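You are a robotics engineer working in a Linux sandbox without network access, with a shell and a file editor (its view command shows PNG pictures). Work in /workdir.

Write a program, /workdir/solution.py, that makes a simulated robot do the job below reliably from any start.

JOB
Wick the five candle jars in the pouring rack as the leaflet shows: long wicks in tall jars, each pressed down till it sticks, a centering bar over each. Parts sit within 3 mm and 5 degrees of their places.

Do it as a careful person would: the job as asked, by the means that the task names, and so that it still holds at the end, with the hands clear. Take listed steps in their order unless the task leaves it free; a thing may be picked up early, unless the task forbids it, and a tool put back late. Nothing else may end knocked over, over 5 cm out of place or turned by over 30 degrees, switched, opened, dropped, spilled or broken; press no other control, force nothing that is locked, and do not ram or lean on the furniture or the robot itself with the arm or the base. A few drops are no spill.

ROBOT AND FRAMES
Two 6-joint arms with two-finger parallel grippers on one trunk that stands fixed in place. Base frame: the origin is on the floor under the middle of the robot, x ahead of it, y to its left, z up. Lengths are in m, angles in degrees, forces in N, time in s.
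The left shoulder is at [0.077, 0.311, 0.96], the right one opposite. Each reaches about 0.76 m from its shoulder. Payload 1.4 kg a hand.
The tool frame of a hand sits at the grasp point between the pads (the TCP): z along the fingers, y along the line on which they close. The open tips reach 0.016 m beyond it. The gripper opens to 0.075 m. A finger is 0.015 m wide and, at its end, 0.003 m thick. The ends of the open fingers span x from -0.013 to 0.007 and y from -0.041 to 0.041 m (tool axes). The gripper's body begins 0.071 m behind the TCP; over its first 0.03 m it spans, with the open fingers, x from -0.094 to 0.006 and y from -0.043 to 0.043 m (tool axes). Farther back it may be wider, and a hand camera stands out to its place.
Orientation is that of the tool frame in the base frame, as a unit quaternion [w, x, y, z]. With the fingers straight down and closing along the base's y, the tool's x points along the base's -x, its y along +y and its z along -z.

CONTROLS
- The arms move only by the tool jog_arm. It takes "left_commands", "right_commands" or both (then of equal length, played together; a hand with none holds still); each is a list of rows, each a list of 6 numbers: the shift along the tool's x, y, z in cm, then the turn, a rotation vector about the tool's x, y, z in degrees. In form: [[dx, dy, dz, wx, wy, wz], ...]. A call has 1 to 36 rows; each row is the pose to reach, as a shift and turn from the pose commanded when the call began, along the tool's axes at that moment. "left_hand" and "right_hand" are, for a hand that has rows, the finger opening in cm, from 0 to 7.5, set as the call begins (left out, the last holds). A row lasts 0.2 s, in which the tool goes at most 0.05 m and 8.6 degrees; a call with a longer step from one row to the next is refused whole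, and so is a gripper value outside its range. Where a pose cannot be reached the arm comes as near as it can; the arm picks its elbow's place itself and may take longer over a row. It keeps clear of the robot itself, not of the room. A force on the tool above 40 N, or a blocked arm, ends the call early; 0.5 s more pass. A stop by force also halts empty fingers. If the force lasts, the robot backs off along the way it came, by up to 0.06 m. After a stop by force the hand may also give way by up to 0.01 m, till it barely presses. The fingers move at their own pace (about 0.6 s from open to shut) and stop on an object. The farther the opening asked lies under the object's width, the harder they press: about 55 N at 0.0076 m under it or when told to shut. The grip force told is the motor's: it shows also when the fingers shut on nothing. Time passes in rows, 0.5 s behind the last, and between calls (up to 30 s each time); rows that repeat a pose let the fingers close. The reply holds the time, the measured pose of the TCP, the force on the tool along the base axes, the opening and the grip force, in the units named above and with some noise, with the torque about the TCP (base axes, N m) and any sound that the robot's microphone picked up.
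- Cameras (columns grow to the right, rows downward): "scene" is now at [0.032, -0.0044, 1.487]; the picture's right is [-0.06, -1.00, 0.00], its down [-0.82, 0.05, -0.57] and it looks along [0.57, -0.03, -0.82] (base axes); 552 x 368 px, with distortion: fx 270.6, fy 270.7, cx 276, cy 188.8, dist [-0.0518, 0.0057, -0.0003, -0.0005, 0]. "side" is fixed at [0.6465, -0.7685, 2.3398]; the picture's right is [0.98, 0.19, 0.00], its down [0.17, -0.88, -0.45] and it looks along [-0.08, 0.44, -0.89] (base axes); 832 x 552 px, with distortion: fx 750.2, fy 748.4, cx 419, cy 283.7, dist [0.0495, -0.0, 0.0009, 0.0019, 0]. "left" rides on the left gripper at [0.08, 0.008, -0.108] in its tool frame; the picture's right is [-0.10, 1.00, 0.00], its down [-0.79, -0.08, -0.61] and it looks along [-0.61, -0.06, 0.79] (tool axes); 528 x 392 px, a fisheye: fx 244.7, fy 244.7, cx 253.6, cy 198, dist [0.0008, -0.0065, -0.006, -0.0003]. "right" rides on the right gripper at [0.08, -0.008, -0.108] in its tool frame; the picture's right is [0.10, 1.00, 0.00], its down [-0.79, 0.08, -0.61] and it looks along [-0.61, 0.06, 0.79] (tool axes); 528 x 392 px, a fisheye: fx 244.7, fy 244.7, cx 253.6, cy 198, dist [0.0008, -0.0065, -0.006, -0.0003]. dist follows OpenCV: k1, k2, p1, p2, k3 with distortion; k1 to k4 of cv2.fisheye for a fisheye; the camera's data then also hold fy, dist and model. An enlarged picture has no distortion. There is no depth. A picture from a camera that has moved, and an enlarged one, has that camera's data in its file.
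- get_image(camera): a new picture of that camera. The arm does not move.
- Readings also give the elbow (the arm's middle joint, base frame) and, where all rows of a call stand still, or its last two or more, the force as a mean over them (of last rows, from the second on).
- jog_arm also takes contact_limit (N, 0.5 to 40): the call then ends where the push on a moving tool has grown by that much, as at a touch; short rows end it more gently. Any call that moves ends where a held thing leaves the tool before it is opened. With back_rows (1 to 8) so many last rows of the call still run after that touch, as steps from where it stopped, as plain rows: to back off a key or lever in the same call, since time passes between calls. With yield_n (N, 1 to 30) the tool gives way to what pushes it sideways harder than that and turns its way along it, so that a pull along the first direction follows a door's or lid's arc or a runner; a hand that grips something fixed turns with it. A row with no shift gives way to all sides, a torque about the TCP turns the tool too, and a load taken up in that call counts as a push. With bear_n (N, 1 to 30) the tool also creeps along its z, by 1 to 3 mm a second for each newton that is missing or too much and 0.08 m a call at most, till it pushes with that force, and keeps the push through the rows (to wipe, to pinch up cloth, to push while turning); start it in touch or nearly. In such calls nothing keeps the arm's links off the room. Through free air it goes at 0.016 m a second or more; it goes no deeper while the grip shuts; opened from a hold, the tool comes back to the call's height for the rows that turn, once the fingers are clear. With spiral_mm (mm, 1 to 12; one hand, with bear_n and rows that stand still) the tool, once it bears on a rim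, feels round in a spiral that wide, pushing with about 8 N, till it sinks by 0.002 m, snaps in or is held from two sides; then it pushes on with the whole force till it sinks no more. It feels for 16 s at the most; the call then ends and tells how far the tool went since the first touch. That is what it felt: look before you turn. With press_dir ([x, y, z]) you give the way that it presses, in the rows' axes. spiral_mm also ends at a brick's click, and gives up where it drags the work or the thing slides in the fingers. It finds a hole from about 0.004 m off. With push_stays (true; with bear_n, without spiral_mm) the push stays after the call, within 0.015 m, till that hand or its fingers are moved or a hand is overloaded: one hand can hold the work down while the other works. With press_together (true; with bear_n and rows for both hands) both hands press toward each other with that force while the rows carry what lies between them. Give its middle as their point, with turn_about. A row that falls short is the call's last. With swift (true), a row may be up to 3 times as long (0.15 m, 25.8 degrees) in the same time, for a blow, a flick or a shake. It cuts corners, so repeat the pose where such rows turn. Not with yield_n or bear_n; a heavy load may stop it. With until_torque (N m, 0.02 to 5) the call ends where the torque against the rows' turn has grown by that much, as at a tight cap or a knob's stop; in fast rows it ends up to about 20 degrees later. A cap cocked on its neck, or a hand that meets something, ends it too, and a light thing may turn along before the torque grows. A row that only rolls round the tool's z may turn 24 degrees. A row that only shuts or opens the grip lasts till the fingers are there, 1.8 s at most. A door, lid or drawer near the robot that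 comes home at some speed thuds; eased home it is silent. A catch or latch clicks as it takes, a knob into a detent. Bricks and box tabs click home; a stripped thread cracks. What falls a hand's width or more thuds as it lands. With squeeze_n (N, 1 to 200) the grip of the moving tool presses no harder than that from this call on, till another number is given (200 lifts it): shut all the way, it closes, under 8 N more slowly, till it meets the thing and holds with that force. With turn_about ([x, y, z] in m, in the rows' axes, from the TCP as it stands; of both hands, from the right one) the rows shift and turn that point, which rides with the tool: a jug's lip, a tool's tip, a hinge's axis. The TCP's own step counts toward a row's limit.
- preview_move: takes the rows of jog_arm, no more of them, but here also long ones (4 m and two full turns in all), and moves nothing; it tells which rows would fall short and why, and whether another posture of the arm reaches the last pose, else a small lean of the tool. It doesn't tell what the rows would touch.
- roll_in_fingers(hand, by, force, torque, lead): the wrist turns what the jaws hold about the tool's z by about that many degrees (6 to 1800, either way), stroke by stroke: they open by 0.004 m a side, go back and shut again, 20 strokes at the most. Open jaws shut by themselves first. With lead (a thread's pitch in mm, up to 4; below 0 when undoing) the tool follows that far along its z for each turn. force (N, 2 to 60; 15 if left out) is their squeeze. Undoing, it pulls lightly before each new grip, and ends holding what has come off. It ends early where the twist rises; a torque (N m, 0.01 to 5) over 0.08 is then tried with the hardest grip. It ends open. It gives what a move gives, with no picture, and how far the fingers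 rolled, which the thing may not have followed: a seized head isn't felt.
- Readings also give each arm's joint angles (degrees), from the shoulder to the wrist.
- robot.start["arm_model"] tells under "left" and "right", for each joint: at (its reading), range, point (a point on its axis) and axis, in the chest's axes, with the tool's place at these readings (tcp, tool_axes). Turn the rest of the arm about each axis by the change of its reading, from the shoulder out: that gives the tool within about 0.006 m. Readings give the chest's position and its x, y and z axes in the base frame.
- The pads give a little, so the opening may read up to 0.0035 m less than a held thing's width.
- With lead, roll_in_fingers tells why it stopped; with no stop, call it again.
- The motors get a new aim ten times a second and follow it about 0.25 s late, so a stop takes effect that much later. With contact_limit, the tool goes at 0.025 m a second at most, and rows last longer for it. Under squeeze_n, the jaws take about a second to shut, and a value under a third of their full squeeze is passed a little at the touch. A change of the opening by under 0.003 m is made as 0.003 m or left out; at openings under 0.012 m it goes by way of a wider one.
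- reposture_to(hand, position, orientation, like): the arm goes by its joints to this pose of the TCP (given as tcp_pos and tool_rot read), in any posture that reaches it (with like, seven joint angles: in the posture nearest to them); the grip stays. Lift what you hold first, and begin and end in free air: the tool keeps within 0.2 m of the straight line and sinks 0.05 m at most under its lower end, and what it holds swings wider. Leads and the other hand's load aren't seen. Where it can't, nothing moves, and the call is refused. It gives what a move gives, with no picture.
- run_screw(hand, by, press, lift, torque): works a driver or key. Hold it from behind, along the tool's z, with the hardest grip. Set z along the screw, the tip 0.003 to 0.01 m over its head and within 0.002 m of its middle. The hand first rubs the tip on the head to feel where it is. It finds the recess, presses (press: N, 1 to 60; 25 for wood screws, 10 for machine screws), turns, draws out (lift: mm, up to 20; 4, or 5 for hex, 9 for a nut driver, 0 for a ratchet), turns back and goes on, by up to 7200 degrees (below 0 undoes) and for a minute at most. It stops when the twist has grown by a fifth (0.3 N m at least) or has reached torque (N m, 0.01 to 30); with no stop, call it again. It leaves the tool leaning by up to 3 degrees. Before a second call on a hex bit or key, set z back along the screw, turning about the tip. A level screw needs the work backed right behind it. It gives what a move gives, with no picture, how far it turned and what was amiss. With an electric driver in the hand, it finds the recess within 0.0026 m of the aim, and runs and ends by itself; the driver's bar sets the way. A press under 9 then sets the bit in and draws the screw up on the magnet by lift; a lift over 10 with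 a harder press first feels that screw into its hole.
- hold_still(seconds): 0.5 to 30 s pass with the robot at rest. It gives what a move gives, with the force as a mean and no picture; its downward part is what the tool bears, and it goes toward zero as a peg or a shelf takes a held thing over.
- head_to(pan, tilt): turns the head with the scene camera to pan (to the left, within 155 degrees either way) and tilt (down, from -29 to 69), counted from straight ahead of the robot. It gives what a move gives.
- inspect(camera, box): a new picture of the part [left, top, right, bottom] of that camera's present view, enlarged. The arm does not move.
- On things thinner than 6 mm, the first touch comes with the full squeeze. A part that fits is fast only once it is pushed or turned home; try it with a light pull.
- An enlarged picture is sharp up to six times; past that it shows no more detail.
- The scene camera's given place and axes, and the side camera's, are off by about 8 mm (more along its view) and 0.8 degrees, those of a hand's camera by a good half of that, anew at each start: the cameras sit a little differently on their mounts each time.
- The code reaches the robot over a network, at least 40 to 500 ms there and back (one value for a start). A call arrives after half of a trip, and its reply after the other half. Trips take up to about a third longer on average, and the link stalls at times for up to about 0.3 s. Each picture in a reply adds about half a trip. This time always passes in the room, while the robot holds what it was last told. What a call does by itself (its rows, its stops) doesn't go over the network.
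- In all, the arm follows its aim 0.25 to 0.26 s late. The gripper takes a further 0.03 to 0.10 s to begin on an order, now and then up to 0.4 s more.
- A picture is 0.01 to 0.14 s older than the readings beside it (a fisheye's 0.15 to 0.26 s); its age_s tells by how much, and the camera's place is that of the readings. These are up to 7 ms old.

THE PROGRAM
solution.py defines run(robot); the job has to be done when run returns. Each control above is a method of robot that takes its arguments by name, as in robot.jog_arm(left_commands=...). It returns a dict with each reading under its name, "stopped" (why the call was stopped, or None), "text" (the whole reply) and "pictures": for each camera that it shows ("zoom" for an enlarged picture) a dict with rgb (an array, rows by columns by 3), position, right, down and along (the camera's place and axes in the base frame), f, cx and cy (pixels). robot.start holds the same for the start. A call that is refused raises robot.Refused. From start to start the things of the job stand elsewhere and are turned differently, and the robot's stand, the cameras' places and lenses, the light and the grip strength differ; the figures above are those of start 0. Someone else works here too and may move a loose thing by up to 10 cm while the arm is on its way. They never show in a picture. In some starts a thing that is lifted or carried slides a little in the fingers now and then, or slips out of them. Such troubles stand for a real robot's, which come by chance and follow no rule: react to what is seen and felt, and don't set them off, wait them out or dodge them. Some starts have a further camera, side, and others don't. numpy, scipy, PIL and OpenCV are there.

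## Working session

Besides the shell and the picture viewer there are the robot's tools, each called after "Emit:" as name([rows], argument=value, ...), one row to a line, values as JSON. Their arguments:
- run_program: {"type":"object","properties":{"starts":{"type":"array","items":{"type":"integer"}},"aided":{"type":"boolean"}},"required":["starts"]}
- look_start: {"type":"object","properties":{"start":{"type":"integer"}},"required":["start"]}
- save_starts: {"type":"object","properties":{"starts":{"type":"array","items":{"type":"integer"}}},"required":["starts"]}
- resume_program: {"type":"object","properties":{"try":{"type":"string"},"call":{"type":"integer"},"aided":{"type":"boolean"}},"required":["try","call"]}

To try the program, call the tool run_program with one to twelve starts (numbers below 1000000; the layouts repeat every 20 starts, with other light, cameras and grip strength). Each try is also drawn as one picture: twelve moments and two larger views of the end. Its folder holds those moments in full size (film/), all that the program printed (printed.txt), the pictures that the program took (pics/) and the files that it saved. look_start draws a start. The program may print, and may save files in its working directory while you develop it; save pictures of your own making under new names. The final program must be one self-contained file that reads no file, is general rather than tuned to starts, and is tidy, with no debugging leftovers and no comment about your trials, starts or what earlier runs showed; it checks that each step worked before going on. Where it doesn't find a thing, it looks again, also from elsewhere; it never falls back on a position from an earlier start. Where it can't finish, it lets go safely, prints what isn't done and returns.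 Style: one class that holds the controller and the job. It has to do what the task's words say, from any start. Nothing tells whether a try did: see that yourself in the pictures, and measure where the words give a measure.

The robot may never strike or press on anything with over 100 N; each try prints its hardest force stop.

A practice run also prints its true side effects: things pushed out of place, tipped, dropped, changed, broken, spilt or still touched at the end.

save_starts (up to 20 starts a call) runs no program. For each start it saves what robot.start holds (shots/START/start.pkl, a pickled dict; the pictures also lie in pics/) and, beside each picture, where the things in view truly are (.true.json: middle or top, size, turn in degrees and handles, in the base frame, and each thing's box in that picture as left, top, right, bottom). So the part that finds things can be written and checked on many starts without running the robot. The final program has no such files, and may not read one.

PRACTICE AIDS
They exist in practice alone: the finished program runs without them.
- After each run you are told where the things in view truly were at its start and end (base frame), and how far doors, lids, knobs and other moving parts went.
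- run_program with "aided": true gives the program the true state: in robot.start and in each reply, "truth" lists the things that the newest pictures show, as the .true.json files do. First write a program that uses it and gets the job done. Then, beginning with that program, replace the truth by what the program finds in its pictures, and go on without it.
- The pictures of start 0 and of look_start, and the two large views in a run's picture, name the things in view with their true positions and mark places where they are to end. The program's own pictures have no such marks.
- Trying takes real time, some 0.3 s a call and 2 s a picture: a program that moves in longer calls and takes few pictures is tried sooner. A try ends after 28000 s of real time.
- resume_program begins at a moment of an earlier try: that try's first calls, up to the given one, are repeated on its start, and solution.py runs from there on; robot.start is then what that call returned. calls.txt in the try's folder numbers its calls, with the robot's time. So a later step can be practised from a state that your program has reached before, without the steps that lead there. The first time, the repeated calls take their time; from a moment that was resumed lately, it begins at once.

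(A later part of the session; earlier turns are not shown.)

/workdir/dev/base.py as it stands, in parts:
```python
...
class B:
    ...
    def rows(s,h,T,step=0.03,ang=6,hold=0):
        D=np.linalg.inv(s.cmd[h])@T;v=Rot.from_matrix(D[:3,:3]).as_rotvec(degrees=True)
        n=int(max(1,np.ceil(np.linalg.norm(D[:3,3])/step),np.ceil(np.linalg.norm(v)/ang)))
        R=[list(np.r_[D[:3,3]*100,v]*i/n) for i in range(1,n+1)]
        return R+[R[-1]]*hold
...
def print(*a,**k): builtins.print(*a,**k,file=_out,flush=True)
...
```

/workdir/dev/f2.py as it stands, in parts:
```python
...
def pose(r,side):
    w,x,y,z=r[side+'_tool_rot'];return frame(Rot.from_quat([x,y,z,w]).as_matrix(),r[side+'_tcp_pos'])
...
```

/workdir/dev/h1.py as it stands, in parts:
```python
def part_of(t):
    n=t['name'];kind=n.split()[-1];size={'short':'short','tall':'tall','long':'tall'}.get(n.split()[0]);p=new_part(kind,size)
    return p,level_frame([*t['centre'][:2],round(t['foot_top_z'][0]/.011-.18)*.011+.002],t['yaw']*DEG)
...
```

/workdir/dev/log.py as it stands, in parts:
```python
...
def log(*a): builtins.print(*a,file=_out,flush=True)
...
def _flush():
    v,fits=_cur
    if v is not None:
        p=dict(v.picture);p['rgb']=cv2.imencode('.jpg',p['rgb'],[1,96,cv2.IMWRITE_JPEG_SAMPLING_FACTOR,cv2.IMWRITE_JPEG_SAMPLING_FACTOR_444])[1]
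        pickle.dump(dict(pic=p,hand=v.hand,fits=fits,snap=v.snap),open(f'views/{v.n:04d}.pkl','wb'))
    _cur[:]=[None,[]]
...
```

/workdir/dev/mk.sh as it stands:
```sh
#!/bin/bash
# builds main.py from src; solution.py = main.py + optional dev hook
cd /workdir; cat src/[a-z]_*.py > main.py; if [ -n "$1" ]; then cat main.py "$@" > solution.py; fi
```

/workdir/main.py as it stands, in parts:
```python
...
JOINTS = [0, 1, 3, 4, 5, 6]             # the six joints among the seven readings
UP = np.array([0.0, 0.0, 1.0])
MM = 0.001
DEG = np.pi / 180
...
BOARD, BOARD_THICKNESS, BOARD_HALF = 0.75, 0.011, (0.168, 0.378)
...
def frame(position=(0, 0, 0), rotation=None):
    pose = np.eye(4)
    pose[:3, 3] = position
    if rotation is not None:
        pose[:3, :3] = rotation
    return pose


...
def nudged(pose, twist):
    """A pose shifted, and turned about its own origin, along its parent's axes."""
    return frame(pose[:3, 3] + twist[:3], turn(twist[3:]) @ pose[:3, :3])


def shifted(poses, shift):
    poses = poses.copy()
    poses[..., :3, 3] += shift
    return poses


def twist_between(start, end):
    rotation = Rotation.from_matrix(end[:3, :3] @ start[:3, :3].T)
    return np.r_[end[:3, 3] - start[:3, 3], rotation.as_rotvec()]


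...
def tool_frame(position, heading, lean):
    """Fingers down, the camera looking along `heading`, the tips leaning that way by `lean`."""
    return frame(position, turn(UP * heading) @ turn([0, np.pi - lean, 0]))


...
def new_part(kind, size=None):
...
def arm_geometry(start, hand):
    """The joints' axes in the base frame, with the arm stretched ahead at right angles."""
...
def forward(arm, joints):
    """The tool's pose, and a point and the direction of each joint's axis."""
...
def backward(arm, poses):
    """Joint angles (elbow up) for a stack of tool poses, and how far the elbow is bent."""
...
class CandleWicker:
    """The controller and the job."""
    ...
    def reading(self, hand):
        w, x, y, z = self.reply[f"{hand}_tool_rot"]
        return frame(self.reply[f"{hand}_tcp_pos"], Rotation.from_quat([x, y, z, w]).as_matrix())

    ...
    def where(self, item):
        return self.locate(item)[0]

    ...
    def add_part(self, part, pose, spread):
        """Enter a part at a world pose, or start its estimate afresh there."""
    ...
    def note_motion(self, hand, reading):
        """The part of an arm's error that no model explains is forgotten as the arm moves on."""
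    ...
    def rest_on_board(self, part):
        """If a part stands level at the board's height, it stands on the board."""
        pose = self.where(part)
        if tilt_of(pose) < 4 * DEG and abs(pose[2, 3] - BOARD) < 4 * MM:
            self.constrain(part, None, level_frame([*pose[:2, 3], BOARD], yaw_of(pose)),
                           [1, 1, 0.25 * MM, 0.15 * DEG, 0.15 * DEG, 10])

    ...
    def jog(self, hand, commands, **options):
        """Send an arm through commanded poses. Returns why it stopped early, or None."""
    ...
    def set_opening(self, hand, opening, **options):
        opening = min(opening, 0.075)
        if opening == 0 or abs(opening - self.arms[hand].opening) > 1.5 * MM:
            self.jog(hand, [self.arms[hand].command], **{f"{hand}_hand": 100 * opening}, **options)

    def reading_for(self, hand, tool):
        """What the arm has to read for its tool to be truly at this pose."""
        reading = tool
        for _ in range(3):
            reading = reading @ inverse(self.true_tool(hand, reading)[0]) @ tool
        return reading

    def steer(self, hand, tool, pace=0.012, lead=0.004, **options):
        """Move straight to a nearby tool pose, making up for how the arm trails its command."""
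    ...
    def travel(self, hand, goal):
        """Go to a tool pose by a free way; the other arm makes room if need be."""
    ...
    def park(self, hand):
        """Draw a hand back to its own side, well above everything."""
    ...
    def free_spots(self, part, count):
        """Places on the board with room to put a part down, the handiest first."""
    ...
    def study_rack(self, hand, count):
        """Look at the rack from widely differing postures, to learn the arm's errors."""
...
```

```bash
cd /workdir && cat dev/log.py dev/h1.py dev/h2.py dev/t5.py dev/t1.py dev/t4.py
```

```text
# ---- dev logging
import pickle, time, builtins, traceback, os
np.set_printoptions(precision=2,suppress=True,linewidth=220)
_out=open('out.txt','w');_t0=time.time();_n=[0,0];os.makedirs('views',exist_ok=True);_cur=[None,[]]
def log(*a): builtins.print(*a,file=_out,flush=True)
def pstr(T): return f"{T[:3,3]*1000} t{tilt_of(T)/DEG:.1f} y{yaw_of(T)/DEG:.1f}"
def _flush():
    v,fits=_cur
    if v is not None:
        p=dict(v.picture);p['rgb']=cv2.imencode('.jpg',p['rgb'],[1,96,cv2.IMWRITE_JPEG_SAMPLING_FACTOR,cv2.IMWRITE_JPEG_SAMPLING_FACTOR_444])[1]
        pickle.dump(dict(pic=p,hand=v.hand,fits=fits,snap=v.snap),open(f'views/{v.n:04d}.pkl','wb'))
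    _cur[:]=[None,[]]
def wrap(name):
    def deco(f):
        old=getattr(CandleWicker,name);setattr(CandleWicker,name,lambda s,*a,**k:f(old,s,*a,**k))
    return deco
def snap(s):
    return dict(state=s.state.copy(),cov=s.covariance.astype(np.float32),parts=[(p.kind,p.size,p.pose,p.parent,p.states) for p in s.parts],arms={h:(a.reading,a.opening) for h,a in s.arms.items()})
@wrap('new_view')
def _(old,s,hand,picture):
    _flush();v=old(s,hand,picture);_n[1]+=1;v.n=_n[1];v.snap=snap(s);_cur[0]=v;log(f"    view {v.n} {hand} f{picture['f']:.0f} grain {v.grain:.3f}");return v
@wrap('track')
def _(old,s,view,part,*a,**k):
    T=s.where(part);rec=[];m=s.match
    def mm(*x):
        f=m(*x);rec.append(f);return f
    s.match=mm
    try:r=old(s,view,part,*a,**k)
    finally:del s.match
    d=twist_between(T,s.where(part))
    for f in rec:
        if f is not None:_cur[1].append((part.kind,part.size,f))
    log(f"      {part.name}: {r}",' '.join('-' if f is None else f'q{f.quality:.2f}/s{f.strain:.0f}/v{f.share:.2f}' for f in rec),'d',d[:3]*1000,d[3:]/DEG,'now',pstr(s.where(part)));return r
@wrap('jog')
def _(old,s,hand,commands,**k):
    r=old(s,hand,commands,**k);a=s.arms[hand];d=twist_between(commands[-1],a.reading);R=s.reply
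    log(f"    jog {hand} n{len(commands)} {k or ''} t{R['clock']:.0f} at",s.where(hand)[:3,3]*1000,'lag',d[:3]*1000,d[3:]/DEG,'F',R[hand+'_contact_force'],'w',R[hand+'_width'],R[hand+'_finger_force'],r or '')
    extra=[l for l in R['text'].split('\n') if l.strip() and not l.startswith(('clock','left_','right_','chest','head'))]
    if extra:log('       TEXT',' | '.join(extra)[:400])
    return r
@wrap('steer')
def _(old,s,hand,tool,*a,**k):
    r=old(s,hand,tool,*a,**k);d=twist_between(tool,s.where(hand));log('      err',d[:3]*1000,d[3:]/DEG);return r
for _name in('travel','park','pick','release','put_down','insert','post_watch','study_rack'):
    def _mk(name):
        @wrap(name)
        def _(old,s,*a,**k):
            log(f"  {name}",*[x if isinstance(x,(str,int)) else getattr(x,'name','') for x in a],f'[{time.time()-_t0:.0f}s]');return old(s,*a,**k)
    _mk(_name)
def arms_report(s):
    for h in HANDS:x=s.state[s.arms[h].states];log(h,x[:10]/DEG,x[10:13]/MM,x[13:16]/DEG,x[TIP]/MM,x[MOUNT]*np.repeat([1000,57.3],3))
def part_of(t):
    n=t['name'];kind=n.split()[-1];size={'short':'short','tall':'tall','long':'tall'}.get(n.split()[0]);p=new_part(kind,size)
    return p,level_frame([*t['centre'][:2],round(t['foot_top_z'][0]/.011-.18)*.011+.002],t['yaw']*DEG)
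def run(robot):
    s=CandleWicker(robot);pickle.dump(robot.start,open('start.pkl','wb'))
    try:
        for t in robot.start['truth']:
            p,T=part_of(t);s.add_part(p,T,[2*MM,2*MM,MM,DEG,DEG,2*DEG]);s.rest_on_board(p)
        s.rack=[p for p in s.parts if p.kind=='rack'][0]
        c=np.mean([p.pose[:3,3] for p in s.parts if p.kind=='wick'],0);s.board=new_part('board');s.add_part(s.board,frame([c[0]+.083,c[1]-.04,BOARD]),[MM]*6)
        for h in('right','left'):s.study_rack(h,6)
        arms_report(s);done=[]
        for kind in('jar','wick','bar'):
            for k in STATIONS:
                log('=====',kind,k);goal=s.place_of(kind,k);rise=s.way_in(kind,k)+.015
                opts=[(s.plan_move(p,goal,rise),p) for p in s.parts if p.kind==kind and p.size in(None,LEAFLET_ORDER[k]) and not any(p is d for d in done)][:2]
                m,p=min(opts,key=lambda o:o[0].cost)
                while True:
                    log('move',m.hand,m.cost,m.width,m.stop is not None,pstr(m.tool),'lean',-np.arcsin(m.tool[2,0])/DEG)
                    s.pick(m,p)
                    if m.stop is None:break
                    s.put_down(m.hand,p,m.stop);m=s.plan_move(p,goal,rise)
                s.insert(m.hand,p,k);done.append(p)
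        for h in HANDS:s.park(h)
    except Exception: log(traceback.format_exc())
    _flush();arms_report(s)
    for p in s.parts:log(p.name,pstr(s.where(p)))
STATIONS=(2,1)
def run(robot):
    s=CandleWicker(robot);pickle.dump(robot.start,open('start.pkl','wb'));R=[];rng=np.random.default_rng(1)
    h='left';a=s.arms[h]
    def absolute(T):
        q=Rotation.from_matrix(T[:3,:3]).as_quat()
        s.reply=robot.reposture_to(hand=h,position=T[:3,3].tolist(),orientation=[q[3],*q[:3]],like=s.reply[h+'_joint angles']);a.command=T;s.note_motion(h,s.reading(h))
        d=twist_between(T,a.reading);log('reposture',s.reply['clock'],d[:3]*1000,d[3:]/DEG,s.reply['text'][:1500] if not R else '')
    try:
        s.park('right')
        for k,T in enumerate([tool_frame([.32,.2,.92],-.3,0),tool_frame([.49,.03,.92],-.5,0),tool_frame([.59,.03,.92],-.3,35*DEG)]):
            absolute(T);q0=backward(a,T[None])[0][0];q=q0.copy()
            if k==0:log(robot.preview_move(left_commands=[[0,0,1,0,0,0]]))
            for i in range(70):
                step=rng.choice([0,.05,.1,.2,.4,.8,1.5],6)*DEG*np.where(rng.random(6)<.5+(q0-q)/(5*DEG),1,-1)
                if i%4 and i>35:step=np.sign(last)*rng.choice([0,.05,.1,.2,.3],6)*DEG
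                else:last=step
                n=[1,1,3][i%3];hold=[0,2][i%2]
                rows=[forward(a,q+step*(j+1)/n)[0] for j in range(n)];q=q+step
                CandleWicker.jog(s,h,rows+rows[-1:]*hold)
                R.append((k,n,hold,q.copy(),a.reading.copy(),s.reply[h+'_joint angles'],s.reply[h+'_contact_force']))
        log({k:v for k,v in s.reply.items() if k!='text'});p=robot.get_image(camera=h);log({k:v for k,v in p['pictures'][h].items() if k!='rgb'},p.keys())
        T=tool_frame([.42,.16,.90],-.3,0);absolute(T)
        for i in range(4):absolute(shifted(T,UP*.003*(i+1)))
    except Exception: log(traceback.format_exc())
    pickle.dump(R,open('follow.pkl','wb'))
import sys;sys.path[:0]=['dev','.']
from t1 import *
for run in sys.argv[1:]:
    st=pickle.load(open(f'runs/{run}/start.pkl','rb'));R=pickle.load(open(f'runs/{run}/follow.pkl','rb'));a=arm_geometry(st,'left')
    q=np.array([r[3] for r in R])/DEG;m=backward(a,np.array([r[4] for r in R]))[0]/DEG;ja=np.array([r[5] for r in R])[:,JOINTS]
    print((m-ja).mean(0),(m-ja).std(0))
    for i in range(1,50):print(R[i][1],R[i][2],' | '.join(f'{q[i,j]-q[i-1,j]:5.2f} {m[i,j]-m[i-1,j]:5.2f} {q[i,j]-m[i,j]:5.2f}' for j in range(6)))
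import sys,pickle,time;sys.path[:0]=['dev','.']
import main as m;from main import *;from sheet import sheet
np.set_printoptions(precision=2,suppress=True,linewidth=200)
def overlay(view,fits,k=1.5):
    im=cv2.resize(view.picture['rgb'],None,fx=k,fy=k,interpolation=cv2.INTER_CUBIC)
    for f in fits:
        if f is None: continue
        for x,s in zip(project(view.picture,f.camera,f.points),f.support):
            cv2.circle(im,tuple(int(a) for a in np.round(((x+.5)*k-.5)*8)),8,(0,255,0) if s>.4 else (255,0,0),-1,cv2.LINE_AA,3)
    return im
def part_of(t):
    n=t['name'];kind=n.split()[-1];size={'short':'short','tall':'tall','long':'tall'}.get(n.split()[0]);p=new_part(kind,size)
    return p,level_frame([*t['centre'][:2],round(t['foot_top_z'][0]/.011-.18)*.011+.002],t['yaw']*DEG)
def feed(w,l):
    w.reply=l['read']
    for h in HANDS:w.arms[h].opening=l['read'][h+'_width'];w.note_motion(h,w.reading(h))
    return w.new_view(l['h'],l['pic'])
if __name__=='__main__':
  ims=[]
  for run in('005_start1','005_start9','005_start14'):
    st=pickle.load(open(f'runs/{run}/start.pkl','rb'));L=pickle.load(open(f'runs/{run}/log.pkl','rb'))
    w=CandleWicker(SimpleNamespace(start=st))
    a=w.arms['right'];q=np.array([[.3,.4,1.2,.9,1.2,-1.]]);print(backward(a,forward(a,q[0])[0][None]))
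    for t in st['truth']:
        if t['tilt']==0:p,T=part_of(t);w.add_part(p,T,[MM,MM,.1*MM,.1*DEG,.1*DEG,.5*DEG])
    rack=[p for p in w.parts if p.kind=='rack'][0];out=[];t0=time.time()
    for l in L:
        v=feed(w,l)
        if l['tag']=='finger':
            f=w.fit_known(v,l['h'],SimpleNamespace(kind='fingers',edges=np.vstack(finger_edges(l['read'][l['h']+'_width']))));w.absorb(l['h'],l['h'],f)
            print(l['h'],round(f.quality,2),round(f.strain,1),w.state[w.arms[l['h']].states[MOUNT]]*np.repeat([1000,57.3],3))
            if run=='005_start1' and l['h']=='left':ims.append(overlay(v,[f]))
        if l['tag']=='calz':
            f=w.fit_known(v,rack);out.append(f'{f.quality:.2f}/{f.strain:.0f}')
            if f.quality>.5:w.absorb(l['h'],rack,f)
    print(' '.join(out),time.time()-t0)
    for h in HANDS:x=w.state[w.arms[h].states];print(x[:10]/DEG,x[10:13]/MM,x[13:16]/DEG,x[TIP]/MM,x[MOUNT]*np.repeat([1000,57.3],3))
    pickle.dump((w.state,w.covariance,[p.pose for p in w.parts]),open(f'dev/{run}.pkl','wb'))
  sheet(ims,'v/a.png',3,600,600)
import sys,json;sys.path[:0]=['dev','.']
from t1 import *
def setup(s):
    st=pickle.load(open(f'shots/{s}/start.pkl','rb'));w=CandleWicker(SimpleNamespace(start=st));tr={}
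    import glob
    for f in glob.glob(f'shots/{s}/pics/*.true.json'):
        j=json.load(open(f))
        for t in (j if isinstance(j,list) else j['things']):tr[tuple(t['centre'])]=t
    for t in tr.values():
        p,T=part_of(t)
        if t['tilt']>5:T[2,3]=.745
        w.add_part(p,T,[MM]*6)
    w.rack=[p for p in w.parts if p.kind=='rack'][0]
    c=np.mean([p.pose[:3,3] for p in w.parts if p.kind=='wick'],0);w.board=new_part('board');w.add_part(w.board,frame([c[0]+.083,c[1]-.04,BOARD]),[MM]*6)
    return w
if __name__=='__main__':
  for s in map(int,sys.argv[1:]):
    w=setup(s);t0=time.time();done=[];print('start',s)
    for kind in('jar','wick','bar'):
        out=[]
        for k in(0,2,4,1,3):
            goal=w.where(w.rack)@w.seat(kind,k)
            opts=[(w.plan_move(p,goal,w.way_in(kind,k)+.015),p) for p in w.parts if p.kind==kind and p.size in(None,LEAFLET_ORDER[k]) and not any(p is d for d in done)][:1]
            m,p=min(opts,key=lambda o:o[0].cost);out.append(f"{m.hand[0]}{m.cost:.1f}{'*' if m.stop is not None else ''}/{np.degrees(np.arcsin(m.tool[2,0])):.0f}/{m.width*1000:.0f}")
            p.pose=goal;done.append(p)
        print('  ',kind,' '.join(out),round(time.time()-t0))
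```

View /workdir/start0/pics/000_scene.png

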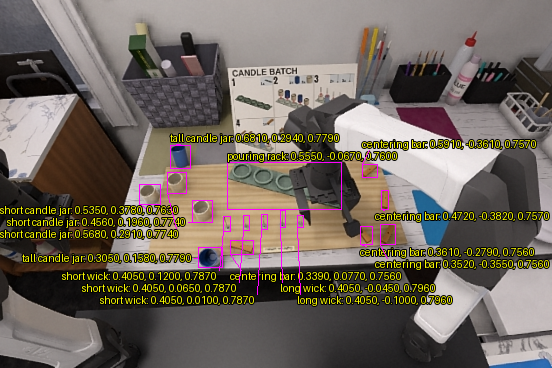

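```bash
cd /workdir && export OMP_NUM_THREADS=1 && cat > dev/t6.py <<'E'
import sys;sys.path[:0]=['dev','.']
from t1 import *
L=pickle.load(open('runs/005_start1/log.pkl','rb'));print({k:v for k,v in L[5]['pic'].items() if k!='rgb'})
for run in sys.argv[1:]:
    st=pickle.load(open(f'runs/{run}/start.pkl','rb'));R=pickle.load(open(f'runs/{run}/follow.pkl','rb'));a=arm_geometry(st,'left')
    q=np.array([r[3] for r in R])/DEG;ja=np.array([r[5] for r in R])[:,JOINTS];print(len(R),q[0])
    m=backward(a,np.array([r[4] for r in R]))[0]/DEG
    print((m-ja).std(0))
    for j in range(6):
        print('j',j+1,'cmd',' '.join(f'{x:5.2f}' for x in np.diff(q[34:62,j])))
        print('    mov',' '.join(f'{x:5.1f}' for x in np.diff(ja[34:62,j])))
        print('    lag',' '.join(f'{x:5.2f}' for x in (q-ja)[35:62,j]))
    F=np.array([r[6] for r in R]);rows=[]
    for i in range(len(R)):
        T,p,ax=forward(a,ja[i]*DEG);Jv=np.cross(ax,T[:3,3]-p);J=np.c_[Jv,ax];rows.append(np.linalg.inv(J)[:3]*((q-ja)[i]*DEG))
    A=np.concatenate(rows);A=np.c_[A,np.tile(np.eye(3),(len(R),1))];x,res,*_=np.linalg.lstsq(A,F.ravel(),rcond=None);print('kp',x,'res',(A@x-F.ravel()).std(),'F',F.std(0))
E
python3 dev/t6.py 007_start13; tail -5 runs/007_start13/out.txt | cut -c1-300
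```

```text
{'position': array([0.23, 0.06, 1.01]), 'right': array([0.24, 0.97, 0.05]), 'down': array([ 0.57, -0.18,  0.8 ]), 'along': array([ 0.79, -0.16, -0.6 ]), 'f': 244.7, 'cx': 253.6, 'cy': 198.0, 'fy': 244.7, 'dist': array([ 0.  , -0.01, -0.01, -0.  ]), 'model': 'fisheye', 'age_s': 0.209}
70 [ 20.32  12.61 105.34  61.55  90.01   3.28]
[0.05 0.05 0.05 0.05 0.05 0.05]
j 1 cmd  0.80  0.05  0.10  0.05  0.10  0.00  0.00  0.00  0.00 -0.20  0.00 -0.05 -0.10  0.80  0.20  0.30  0.30 -0.10  0.00 -0.20 -0.10  0.40  0.10  0.10  0.00  1.50  0.10
    mov   0.8   0.0   0.2   0.1   0.0   0.1   0.0   0.0   0.0  -0.2   0.0   0.1  -0.1   0.7   0.1   0.1   0.5  -0.1   0.0   0.0  -0.1   0.2   0.1   0.1   0.1   1.3   0.2
    lag  0.17  0.22  0.12  0.07  0.17  0.07  0.07  0.07  0.07  0.07  0.07 -0.08 -0.08  0.02  0.12  0.32  0.12  0.12  0.12 -0.08 -0.08  0.12  0.12  0.12  0.02  0.22  0.12
j 2 cmd  1.50  0.10  0.00  0.00  0.00 -0.40 -0.20 -0.05  0.00  0.00  0.00  0.00  0.00 -0.05  0.00 -0.10  0.00  0.00  0.00  0.00  0.00  0.00  0.00  0.00  0.00  0.80  0.30
    mov   0.7   0.3   0.0   0.0   0.0   0.0  -0.1  -0.1   0.1  -0.1   0.0   0.0   0.0   0.1  -0.2   0.0   0.1  -0.1  -0.1   0.0  -0.1   0.0   0.0   0.0   0.0   0.4   0.2
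    lag  0.41  0.21  0.21  0.21  0.21 -0.19 -0.29 -0.24 -0.34 -0.24 -0.24 -0.24 -0.24 -0.39 -0.19 -0.29 -0.39 -0.29 -0.19 -0.19 -0.09 -0.09 -0.09 -0.09 -0.09  0.31  0.41
j 3 cmd -0.20  0.20  0.30  0.10  0.05 -1.50 -0.30  0.00 -0.20  0.80  0.05  0.05  0.05  0.20  0.05  0.20  0.00  1.50  0.05  0.20  0.05 -1.50 -0.10 -0.10 -0.30 -0.80  0.00
    mov   0.0   0.0   0.3   0.0   0.0  -1.1  -0.4   0.0  -0.4   0.7   0.0   0.0   0.0   0.2   0.3   0.0   0.0   1.4   0.3   0.1   0.4  -1.1  -0.1  -0.3  -0.4  -0.8   0.0
    lag -0.06  0.14  0.14  0.24  0.29 -0.11 -0.01 -0.01  0.19  0.29  0.34  0.39  0.44  0.44  0.19  0.39  0.39  0.49  0.24  0.34 -0.01 -0.41 -0.41 -0.21 -0.11 -0.11 -0.11
j 4 cmd  0.40  0.00  0.00  0.00  0.00 -0.10 -0.05 -0.30 -0.20 -0.05 -0.30 -0.10 -0.30 -0.80 -0.05 -0.05  0.00  0.10  0.10  0.30  0.10  1.50  0.10  0.10  0.10  0.10  0.30
    mov   0.1   0.2   0.0   0.0   0.0   0.0  -0.1  -0.1   0.0  -0.3  -0.2   0.0  -0.2  -0.9  -0.4   0.1   0.0   0.0   0.0   0.2   0.0   1.2   0.1   0.2   0.3   0.1   0.1
    lag  0.10 -0.10 -0.10 -0.10 -0.10 -0.20 -0.15 -0.35 -0.55 -0.30 -0.40 -0.50 -0.60 -0.50 -0.15 -0.30 -0.30 -0.20 -0.10 -0.00  0.10  0.40  0.40  0.30  0.10  0.10  0.30
j 5 cmd -0.05  0.00  0.00  0.00  0.00  0.20  0.20  0.20  0.05  0.80  0.00  0.20  0.20 -0.05 -0.20 -0.10 -0.05  1.50  0.00  0.05  0.30 -0.20  0.00 -0.10  0.00  0.00  0.00
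    mov   0.0   0.0   0.0   0.0   0.0   0.1   0.3   0.2   0.0   0.6   0.0   0.4   0.0   0.2   0.0  -0.1  -0.1   1.0   0.3   0.2   0.0   0.0   0.0   0.0   0.0  -0.1   0.0
    lag  0.11  0.11  0.11  0.11  0.11  0.21  0.11  0.11  0.16  0.36  0.36  0.16  0.36  0.11 -0.09 -0.09 -0.04  0.46  0.16  0.01  0.31  0.11  0.11  0.01  0.01  0.11  0.11
j 6 cmd  0.40 -0.40 -0.10 -0.05 -0.10 -0.40  0.00 -0.30  0.00  1.50  0.20  0.10  0.00 -0.10 -0.10 -0.30 -0.20 -0.05 -0.10 -0.30 -0.05  0.80  0.05  0.05  0.00 -0.40 -0.30
    mov   0.3  -0.2  -0.1   0.0   0.0  -0.3  -0.3  -0.1  -0.1   1.0   0.2   0.4   0.0   0.1  -0.2  -0.1  -0.2  -0.2  -0.2   0.0  -0.1   0.1   0.2   0.0   0.1  -0.1   0.0
    lag  0.18 -0.02 -0.02 -0.07 -0.17 -0.27  0.03 -0.17 -0.07  0.43  0.43  0.13  0.13 -0.07  0.03 -0.17 -0.17 -0.02  0.08 -0.22 -0.17  0.53  0.38  0.43  0.33  0.03 -0.27
kp [ -17.32  -19.3   -15.3     3.5  -201.15   13.34    0.11    0.14    0.  ] res 0.9990269833018532 F [1.58 0.72 0.55]
           ~~~~~~~~~~~~^^
Refused: it found no way there; nothing moved
```

```bash
cd /workdir && export OMP_NUM_THREADS=1 && head -20 runs/006_start11/calls.txt | cut -c1-200; ls runs/006_start11; python3 - <<'E'
import pickle,numpy as np
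L=pickle.load(open('runs/005_start1/log.pkl','rb'));p=L[5]['pic'];print(p['position'].tolist(),p['right'].tolist());print(L[5]['read'].keys())
E
grep -n "TEXT" runs/006_start11/out.txt | cut -c1-300 | sort -k3 | uniq -f2 | head -8; cat runs/006_start11/printed.txt | cut -c1-250 | head -30
```

```text
1 5.0 s jog_arm
2 5.0 s inspect
3 6.2 s jog_arm
4 6.2 s inspect
5 7.3 s jog_arm
6 7.3 s inspect
7 11.9 s jog_arm
8 17.3 s jog_arm
9 17.4 s inspect
10 23.2 s jog_arm
11 25.2 s jog_arm
12 25.2 s inspect
13 30.2 s jog_arm
14 30.2 s inspect
15 35.8 s jog_arm
16 37.1 s jog_arm
17 37.3 s inspect
18 42.4 s jog_arm
19 42.5 s inspect
20 47.8 s jog_arm
calls.txt
film
film.png
out.txt
pics
printed.txt
solution.py
start.pkl
views
[0.2251, 0.0551, 1.0099] [0.2378, 0.9699, 0.0527]
dict_keys(['stopped', 'text', 'clock', 'left_tcp_pos', 'left_tool_rot', 'left_contact_force', 'left_wrist_torque', 'left_width', 'left_finger_force', 'left_joint angles', 'left_elbow', 'right_tcp_pos', 'right_tool_rot', 'right_contact_force', 'right_wrist_torque', 'right_width', 'right_finger_force', 'right_joint angles', 'right_elbow', "left joints allow a turn about the tool's z of", 'chest position', 'chest axes', 'truth'])
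129:       TEXT left joints allow a turn about the tool's z of: [10.0, -20.0]
63:       TEXT left joints allow a turn about the tool's z of: [10.0, -220.0]
78:       TEXT left joints allow a turn about the tool's z of: [100.0, -130.0]
16:       TEXT left joints allow a turn about the tool's z of: [110.0, -130.0]
457:       TEXT left joints allow a turn about the tool's z of: [120.0, -120.0]
68:       TEXT left joints allow a turn about the tool's z of: [150.0, -90.0]
257:       TEXT left joints allow a turn about the tool's z of: [20.0, -20.0]
272:       TEXT left joints allow a turn about the tool's z of: [20.0, -220.0]
```

```bash
cd /workdir && export OMP_NUM_THREADS=1 && cat >> dev/log.py <<'E'
class Proxy:
    def __init__(s,r):s._r=r;s.start=r.start;s.Refused=r.Refused;s.n=0
    def __getattr__(s,k):
        f=getattr(s._r,k)
        def g(*a,**kw):
            s.n+=1;return f(*a,**kw)
        return g
def checkpoint(s,tag,**extra):
    r=s.robot;s.robot=None;rep=s.reply;s.reply={k:v for k,v in rep.items() if k not in('pictures','truth')}
    pickle.dump((s,extra,r.n),open(f'ck_{tag}.pkl','wb'));s.robot=r;s.reply=rep;log('CHECKPOINT',tag,'call',r.n)
def restore(robot,path):
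    s,extra,n=pickle.load(open(path,'rb'));s.robot=Proxy(robot);s.robot.n=n;return s,extra
def aided_init(robot,views=6):
    s=CandleWicker(Proxy(robot));pickle.dump(robot.start,open('start.pkl','wb'))
    for t in robot.start['truth']:
        p,T=part_of(t);s.add_part(p,T,[2*MM,2*MM,MM,DEG,DEG,2*DEG]);s.rest_on_board(p)
    s.rack=[p for p in s.parts if p.kind=='rack'][0]
    c=np.mean([p.pose[:3,3] for p in s.parts if p.kind=='wick'],0);s.board=new_part('board');s.add_part(s.board,frame([c[0]+.083,c[1]-.04,BOARD]),[MM]*6)
    return s
E
cat > dev/h3.py <<'E'
def run(robot):
    s=aided_init(robot);R=[];rng=np.random.default_rng(1);h='left';a=s.arms[h]
    def rec(tag,**k):R.append(dict(tag=tag,cmd=a.command.copy(),read=s.reading(h),q=s.reply[h+'_joint angles'],F=s.reply[h+'_contact_force'],M=s.reply[h+'_wrist_torque'],t=s.reply['clock'],**k))
    def go(rows,tag,**k):
        r=CandleWicker.jog(s,h,rows,**k);rec(tag);return r
    def absolute(T):
        q=Rotation.from_matrix(T[:3,:3]).as_quat()
        try:s.reply=robot.reposture_to(hand=h,position=T[:3,3].tolist(),orientation=[q[3],*q[:3]],like=s.reply[h+'_joint angles']);a.command=T;s.note_motion(h,s.reading(h));rec('abs')
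        except robot.Refused as e:log('refused',e)
    fk=lambda q:forward(a,q)[0];ik=lambda T:backward(a,T[None])[0][0]
    try:
        s.park('right');s.study_rack(h,5);s.set_opening(h,0)
        jar=new_part('jar','short');spots=s.free_spots(jar,12);log(spots)
        far=lambda p:np.linalg.norm((p-a.points[0])[:2])
        for k,(want,lean) in enumerate([(.36,0),(.55,25*DEG)]):
            p=min(spots,key=lambda p:abs(far(p)-want));d=p-a.points[0];log('spot',p,far(p))
            T=tool_frame(p+UP*.12,np.arctan2(d[1],d[0]),lean);s.travel(h,T);absolute(s.reading_for(h,T));C=a.command;q0=ik(C)
            for i in range(4):s.reply=robot.hold_still(seconds=1);rec(f'{k}hold')
            for i in range(6):go([C],f'{k}zero')
            for amp,n in((.7,12),(.45,12),(.7,24)):
                for i in range(5):
                    go([fk(q0+rng.choice([-1,1],6)*DEG)]*2,f'{k}off')
                    go([fk(q0+(-1)**(j//(n//12))*amp*(1-j/n)*DEG) for j in range(n-1)]+[C],f'{k}dith{amp}_{n}')
            for rep in range(2):
                for i in range(14):go([shifted(C,-UP*MM*(i+1))],f'{k}down')
                go([shifted(C,UP*.01)]*2,f'{k}up');go([C],f'{k}back')
            goal=shifted(a.reading,[.002,.002,-.004])
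            for i in range(20):
                e=twist_between(a.reading,goal);go([nudged(a.command,.5*e)],f'{k}servo');R[-1]['goal']=goal
            T=tool_frame(p+UP*.03,np.arctan2(d[1],d[0]),lean);s.steer(h,T);C=a.command
            for i in list(range(1,11))+list(range(9,0,-1)):
                if go([shifted(C,-UP*.005*i)]*2,f'{k}press'):break
                R[-1]['true']=s.where(h)
            s.steer(h,shifted(T,UP*.09))
    except Exception: log(traceback.format_exc())
    pickle.dump(R,open('follow.pkl','wb'));_flush()
E
dev/mk.sh dev/log.py dev/h3.py
```

```text
(no output)
```

Emit:
run_program(starts=[11,13], aided=true)

```text
start 11: the program crashed; ended at 0 s after 0 calls; force stops 0; side effects: none; picture: runs/008_start11/film.png
truly, at the start (base frame, m): pouring rack middle [0.491, 0.02, 0.761], turned -99.0 degrees; short candle jar middle [0.518, 0.383, 0.775], turned 70.0 degrees; centering bar middle [0.533, -0.237, 0.757], turned -43.0 degrees; tall candle jar middle [0.356, 0.317, 0.783], turned -90.0 degrees; centering bar middle [0.435, -0.27, 0.757], turned -90.0 degrees; short candle jar middle [0.49, 0.265, 0.775], turned -90.0 degrees; centering bar middle [0.374, -0.28, 0.757], turned -135.0 degrees; tall candle jar middle [0.247, 0.176, 0.783], turned -141.0 degrees; centering bar middle [0.274, -0.282, 0.756], turned -147.0 degrees; short candle jar middle [0.294, 0.381, 0.774], turned -90.0 degrees; centering bar middle [0.354, -0.199, 0.757], turned -81.0 degrees; short wick middle [0.305, 0.17, 0.787], turned -90.0 degrees; long wick middle [0.305, 0.005, 0.796], turned -90.0 degrees; short wick middle [0.305, 0.115, 0.787], turned -90.0 degrees; long wick middle [0.305, -0.05, 0.796], turned -90.0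 degrees; short wick middle [0.305, 0.06, 0.787], turned -90.0 degrees
truly, at the end (base frame, m): pouring rack middle [0.491, 0.02, 0.761], turned -99.0 degrees; short candle jar middle [0.518, 0.383, 0.775], turned 70.0 degrees; centering bar middle [0.533, -0.237, 0.757], turned -43.0 degrees; tall candle jar middle [0.356, 0.317, 0.783], turned -90.0 degrees; centering bar middle [0.435, -0.27, 0.757], turned -90.0 degrees; short candle jar middle [0.49, 0.265, 0.775], turned -90.0 degrees; centering bar middle [0.374, -0.28, 0.757], turned -135.0 degrees; tall candle jar middle [0.247, 0.176, 0.783], turned -141.0 degrees; centering bar middle [0.274, -0.282, 0.756], turned -147.0 degrees; short candle jar middle [0.294, 0.381, 0.774], turned -90.0 degrees; centering bar middle [0.354, -0.199, 0.757], turned -81.0 degrees; short wick middle [0.305, 0.17, 0.787], turned -90.0 degrees; long wick middle [0.305, 0.005, 0.796], turned -90.0 degrees; short wick middle [0.305, 0.115, 0.787], turned -90.0 degrees; long wick middle [0.305, -0.05, 0.796], turned -90.0 degrees; short wick middle [0.305, 0.06, 0.787], turned -90.0 degrees
Traceback (most recent call last):
  File "solution.py", line 1424, in run
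    s=aided_init(robot);R=[];rng=np.random.default_rng(1);h='left';a=s.arms[h]
  File "solution.py", line 1419, in aided_init
    p,T=part_of(t);s.add_part(p,T,[2*MM,2*MM,MM,DEG,DEG,2*DEG]);s.rest_on_board(p)
        ^^^^^^^
NameError: name 'part_of' is not defined

start 13: the program crashed; ended at 0 s after 0 calls; force stops 0; side effects: none; picture: runs/008_start13/film.png
truly, at the start (base frame, m): pouring rack middle [0.445, 0.02, 0.76], turned -90.0 degrees; short candle jar middle [0.395, 0.391, 0.774], turned 93.0 degrees; centering bar middle [0.483, -0.255, 0.757], turned -99.0 degrees; tall candle jar middle [0.283, 0.449, 0.772], turned -90.0 degrees; centering bar middle [0.381, -0.322, 0.757], turned 20.0 degrees; short candle jar middle [0.415, 0.284, 0.774], turned -25.0 degrees; centering bar middle [0.373, -0.223, 0.757], turned 146.0 degrees; tall candle jar middle [0.239, 0.136, 0.783], turned 87.0 degrees; centering bar middle [0.292, -0.331, 0.756], turned 24.0 degrees; short candle jar middle [0.503, 0.426, 0.769], turned 88.0 degrees; centering bar middle [0.221, -0.27, 0.753], turned -66.0 degrees; short wick middle [0.305, 0.17, 0.787], turned -90.0 degrees; long wick middle [0.305, 0.005, 0.796], turned -90.0 degrees; short wick middle [0.305, 0.115, 0.787], turned -90.0 degrees; long wick middle [0.305, -0.05, 0.796], turned -90.0 degrees; short wick middle [0.305, 0.06, 0.787], turned -90.0 degrees
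truly, at the end (base frame, m): pouring rack middle [0.445, 0.02, 0.76], turned -90.0 degrees; short candle jar middle [0.395, 0.391, 0.774], turned 93.0 degrees; centering bar middle [0.483, -0.255, 0.757], turned -99.0 degrees; tall candle jar middle [0.283, 0.449, 0.772], turned -90.0 degrees; centering bar middle [0.381, -0.322, 0.757], turned 20.0 degrees; short candle jar middle [0.415, 0.284, 0.774], turned -25.0 degrees; centering bar middle [0.373, -0.223, 0.757], turned 146.0 degrees; tall candle jar middle [0.239, 0.136, 0.783], turned 87.0 degrees; centering bar middle [0.292, -0.331, 0.756], turned 24.0 degrees; short candle jar middle [0.503, 0.426, 0.769], turned 88.0 degrees; centering bar middle [0.221, -0.27, 0.753], turned -66.0 degrees; short wick middle [0.305, 0.17, 0.787], turned -90.0 degrees; long wick middle [0.305, 0.005, 0.796], turned -90.0 degrees; short wick middle [0.305, 0.115, 0.787], turned -90.0 degrees; long wick middle [0.305, -0.05, 0.796], turned -90.0 degrees; short wick middle [0.305, 0.06, 0.787], turned -90.0 degrees
Traceback (most recent call last):
  File "solution.py", line 1424, in run
    s=aided_init(robot);R=[];rng=np.random.default_rng(1);h='left';a=s.arms[h]
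  File "solution.py", line 1419, in aided_init
    p,T=part_of(t);s.add_part(p,T,[2*MM,2*MM,MM,DEG,DEG,2*DEG]);s.rest_on_board(p)
        ^^^^^^^
NameError: name 'part_of' is not defined
```

```bash
cd /workdir && export OMP_NUM_THREADS=1 && head -3 dev/h1.py >> dev/log.py && dev/mk.sh dev/log.py dev/h3.py && python3 -m pyflakes solution.py 2>&1 | head; python3 -c "import pylint"
```

```text
python3.13: No module named pyflakes
Traceback (most recent call last):
  File "<string>", line 1, in <module>
    import pylint
ModuleNotFoundError: No module named 'pylint'
```

Emit:
run_program(starts=[11,13], aided=true)

```text
start 11: the program ran to its end; ended at 343 s after 249 calls; force stops 0; side effects: none; picture: runs/009_start11/film.png
truly, at the start (base frame, m): pouring rack middle [0.491, 0.02, 0.761], turned -99.0 degrees; short candle jar middle [0.518, 0.383, 0.775], turned 70.0 degrees; centering bar middle [0.533, -0.237, 0.757], turned -43.0 degrees; tall candle jar middle [0.356, 0.317, 0.783], turned -90.0 degrees; centering bar middle [0.435, -0.27, 0.757], turned -90.0 degrees; short candle jar middle [0.49, 0.265, 0.775], turned -90.0 degrees; centering bar middle [0.374, -0.28, 0.757], turned -135.0 degrees; tall candle jar middle [0.247, 0.176, 0.783], turned -141.0 degrees; centering bar middle [0.274, -0.282, 0.756], turned -147.0 degrees; short candle jar middle [0.294, 0.381, 0.774], turned -90.0 degrees; centering bar middle [0.354, -0.199, 0.757], turned -81.0 degrees; short wick middle [0.305, 0.17, 0.787], turned -90.0 degrees; long wick middle [0.305, 0.005, 0.796], turned -90.0 degrees; short wick middle [0.305, 0.115, 0.787], turned -90.0 degrees; long wick middle [0.305, -0.05, 0.796], turned -90.0 degrees; short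 wick middle [0.305, 0.06, 0.787], turned -90.0 degrees
truly, at the end (base frame, m): pouring rack middle [0.491, 0.02, 0.761], turned -99.0 degrees; short candle jar middle [0.518, 0.383, 0.775], turned 70.0 degrees; centering bar middle [0.533, -0.237, 0.757], turned -43.0 degrees; tall candle jar middle [0.356, 0.317, 0.783], turned -90.0 degrees; centering bar middle [0.435, -0.27, 0.757], turned -90.0 degrees; short candle jar middle [0.49, 0.265, 0.775], turned -90.0 degrees; centering bar middle [0.374, -0.28, 0.757], turned -135.0 degrees; tall candle jar middle [0.247, 0.176, 0.783], turned -141.0 degrees; centering bar middle [0.274, -0.282, 0.756], turned -147.0 degrees; short candle jar middle [0.294, 0.381, 0.774], turned -90.0 degrees; centering bar middle [0.354, -0.199, 0.757], turned -81.0 degrees; short wick middle [0.305, 0.17, 0.787], turned -90.0 degrees; long wick middle [0.305, 0.005, 0.796], turned -90.0 degrees; short wick middle [0.305, 0.115, 0.787], turned -90.0 degrees; long wick middle [0.346, -0.01, 0.755], turned -40.0 degrees; short wick middle [0.305, 0.06, 0.787], turned -90.0 degrees

start 13: the program ran to its end; ended at 414 s after 250 calls; force stops 0; side effects: none; picture: runs/009_start13/film.png
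truly, at the start (base frame, m): pouring rack middle [0.445, 0.02, 0.76], turned -90.0 degrees; short candle jar middle [0.395, 0.391, 0.774], turned 93.0 degrees; centering bar middle [0.483, -0.255, 0.757], turned -99.0 degrees; tall candle jar middle [0.283, 0.449, 0.772], turned -90.0 degrees; centering bar middle [0.381, -0.322, 0.757], turned 20.0 degrees; short candle jar middle [0.415, 0.284, 0.774], turned -25.0 degrees; centering bar middle [0.373, -0.223, 0.757], turned 146.0 degrees; tall candle jar middle [0.239, 0.136, 0.783], turned 87.0 degrees; centering bar middle [0.292, -0.331, 0.756], turned 24.0 degrees; short candle jar middle [0.503, 0.426, 0.769], turned 88.0 degrees; centering bar middle [0.221, -0.27, 0.753], turned -66.0 degrees; short wick middle [0.305, 0.17, 0.787], turned -90.0 degrees; long wick middle [0.305, 0.005, 0.796], turned -90.0 degrees; short wick middle [0.305, 0.115, 0.787], turned -90.0 degrees; long wick middle [0.305, -0.05, 0.796], turned -90.0 degrees; short wick middle [0.305, 0.06, 0.787], turned -90.0 degrees
truly, at the end (base frame, m): pouring rack middle [0.445, 0.02, 0.76], turned -90.0 degrees; short candle jar middle [0.395, 0.391, 0.774], turned 93.0 degrees; centering bar middle [0.483, -0.255, 0.757], turned -99.0 degrees; tall candle jar middle [0.283, 0.449, 0.772], turned -90.0 degrees; centering bar middle [0.381, -0.322, 0.757], turned 20.0 degrees; short candle jar middle [0.415, 0.284, 0.774], turned -25.0 degrees; centering bar middle [0.373, -0.223, 0.757], turned 146.0 degrees; tall candle jar middle [0.239, 0.136, 0.783], turned 87.0 degrees; centering bar middle [0.292, -0.331, 0.756], turned 24.0 degrees; short candle jar middle [0.503, 0.426, 0.769], turned 88.0 degrees; centering bar middle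 [0.221, -0.27, 0.753], turned -66.0 degrees; short wick middle [0.305, 0.17, 0.787], turned -90.0 degrees; long wick middle [0.305, 0.005, 0.796], turned -90.0 degrees; short wick middle [0.305, 0.115, 0.787], turned -90.0 degrees; long wick middle [0.305, -0.05, 0.796], turned -90.0 degrees; short wick middle [0.305, 0.06, 0.787], turned -90.0 degrees
```

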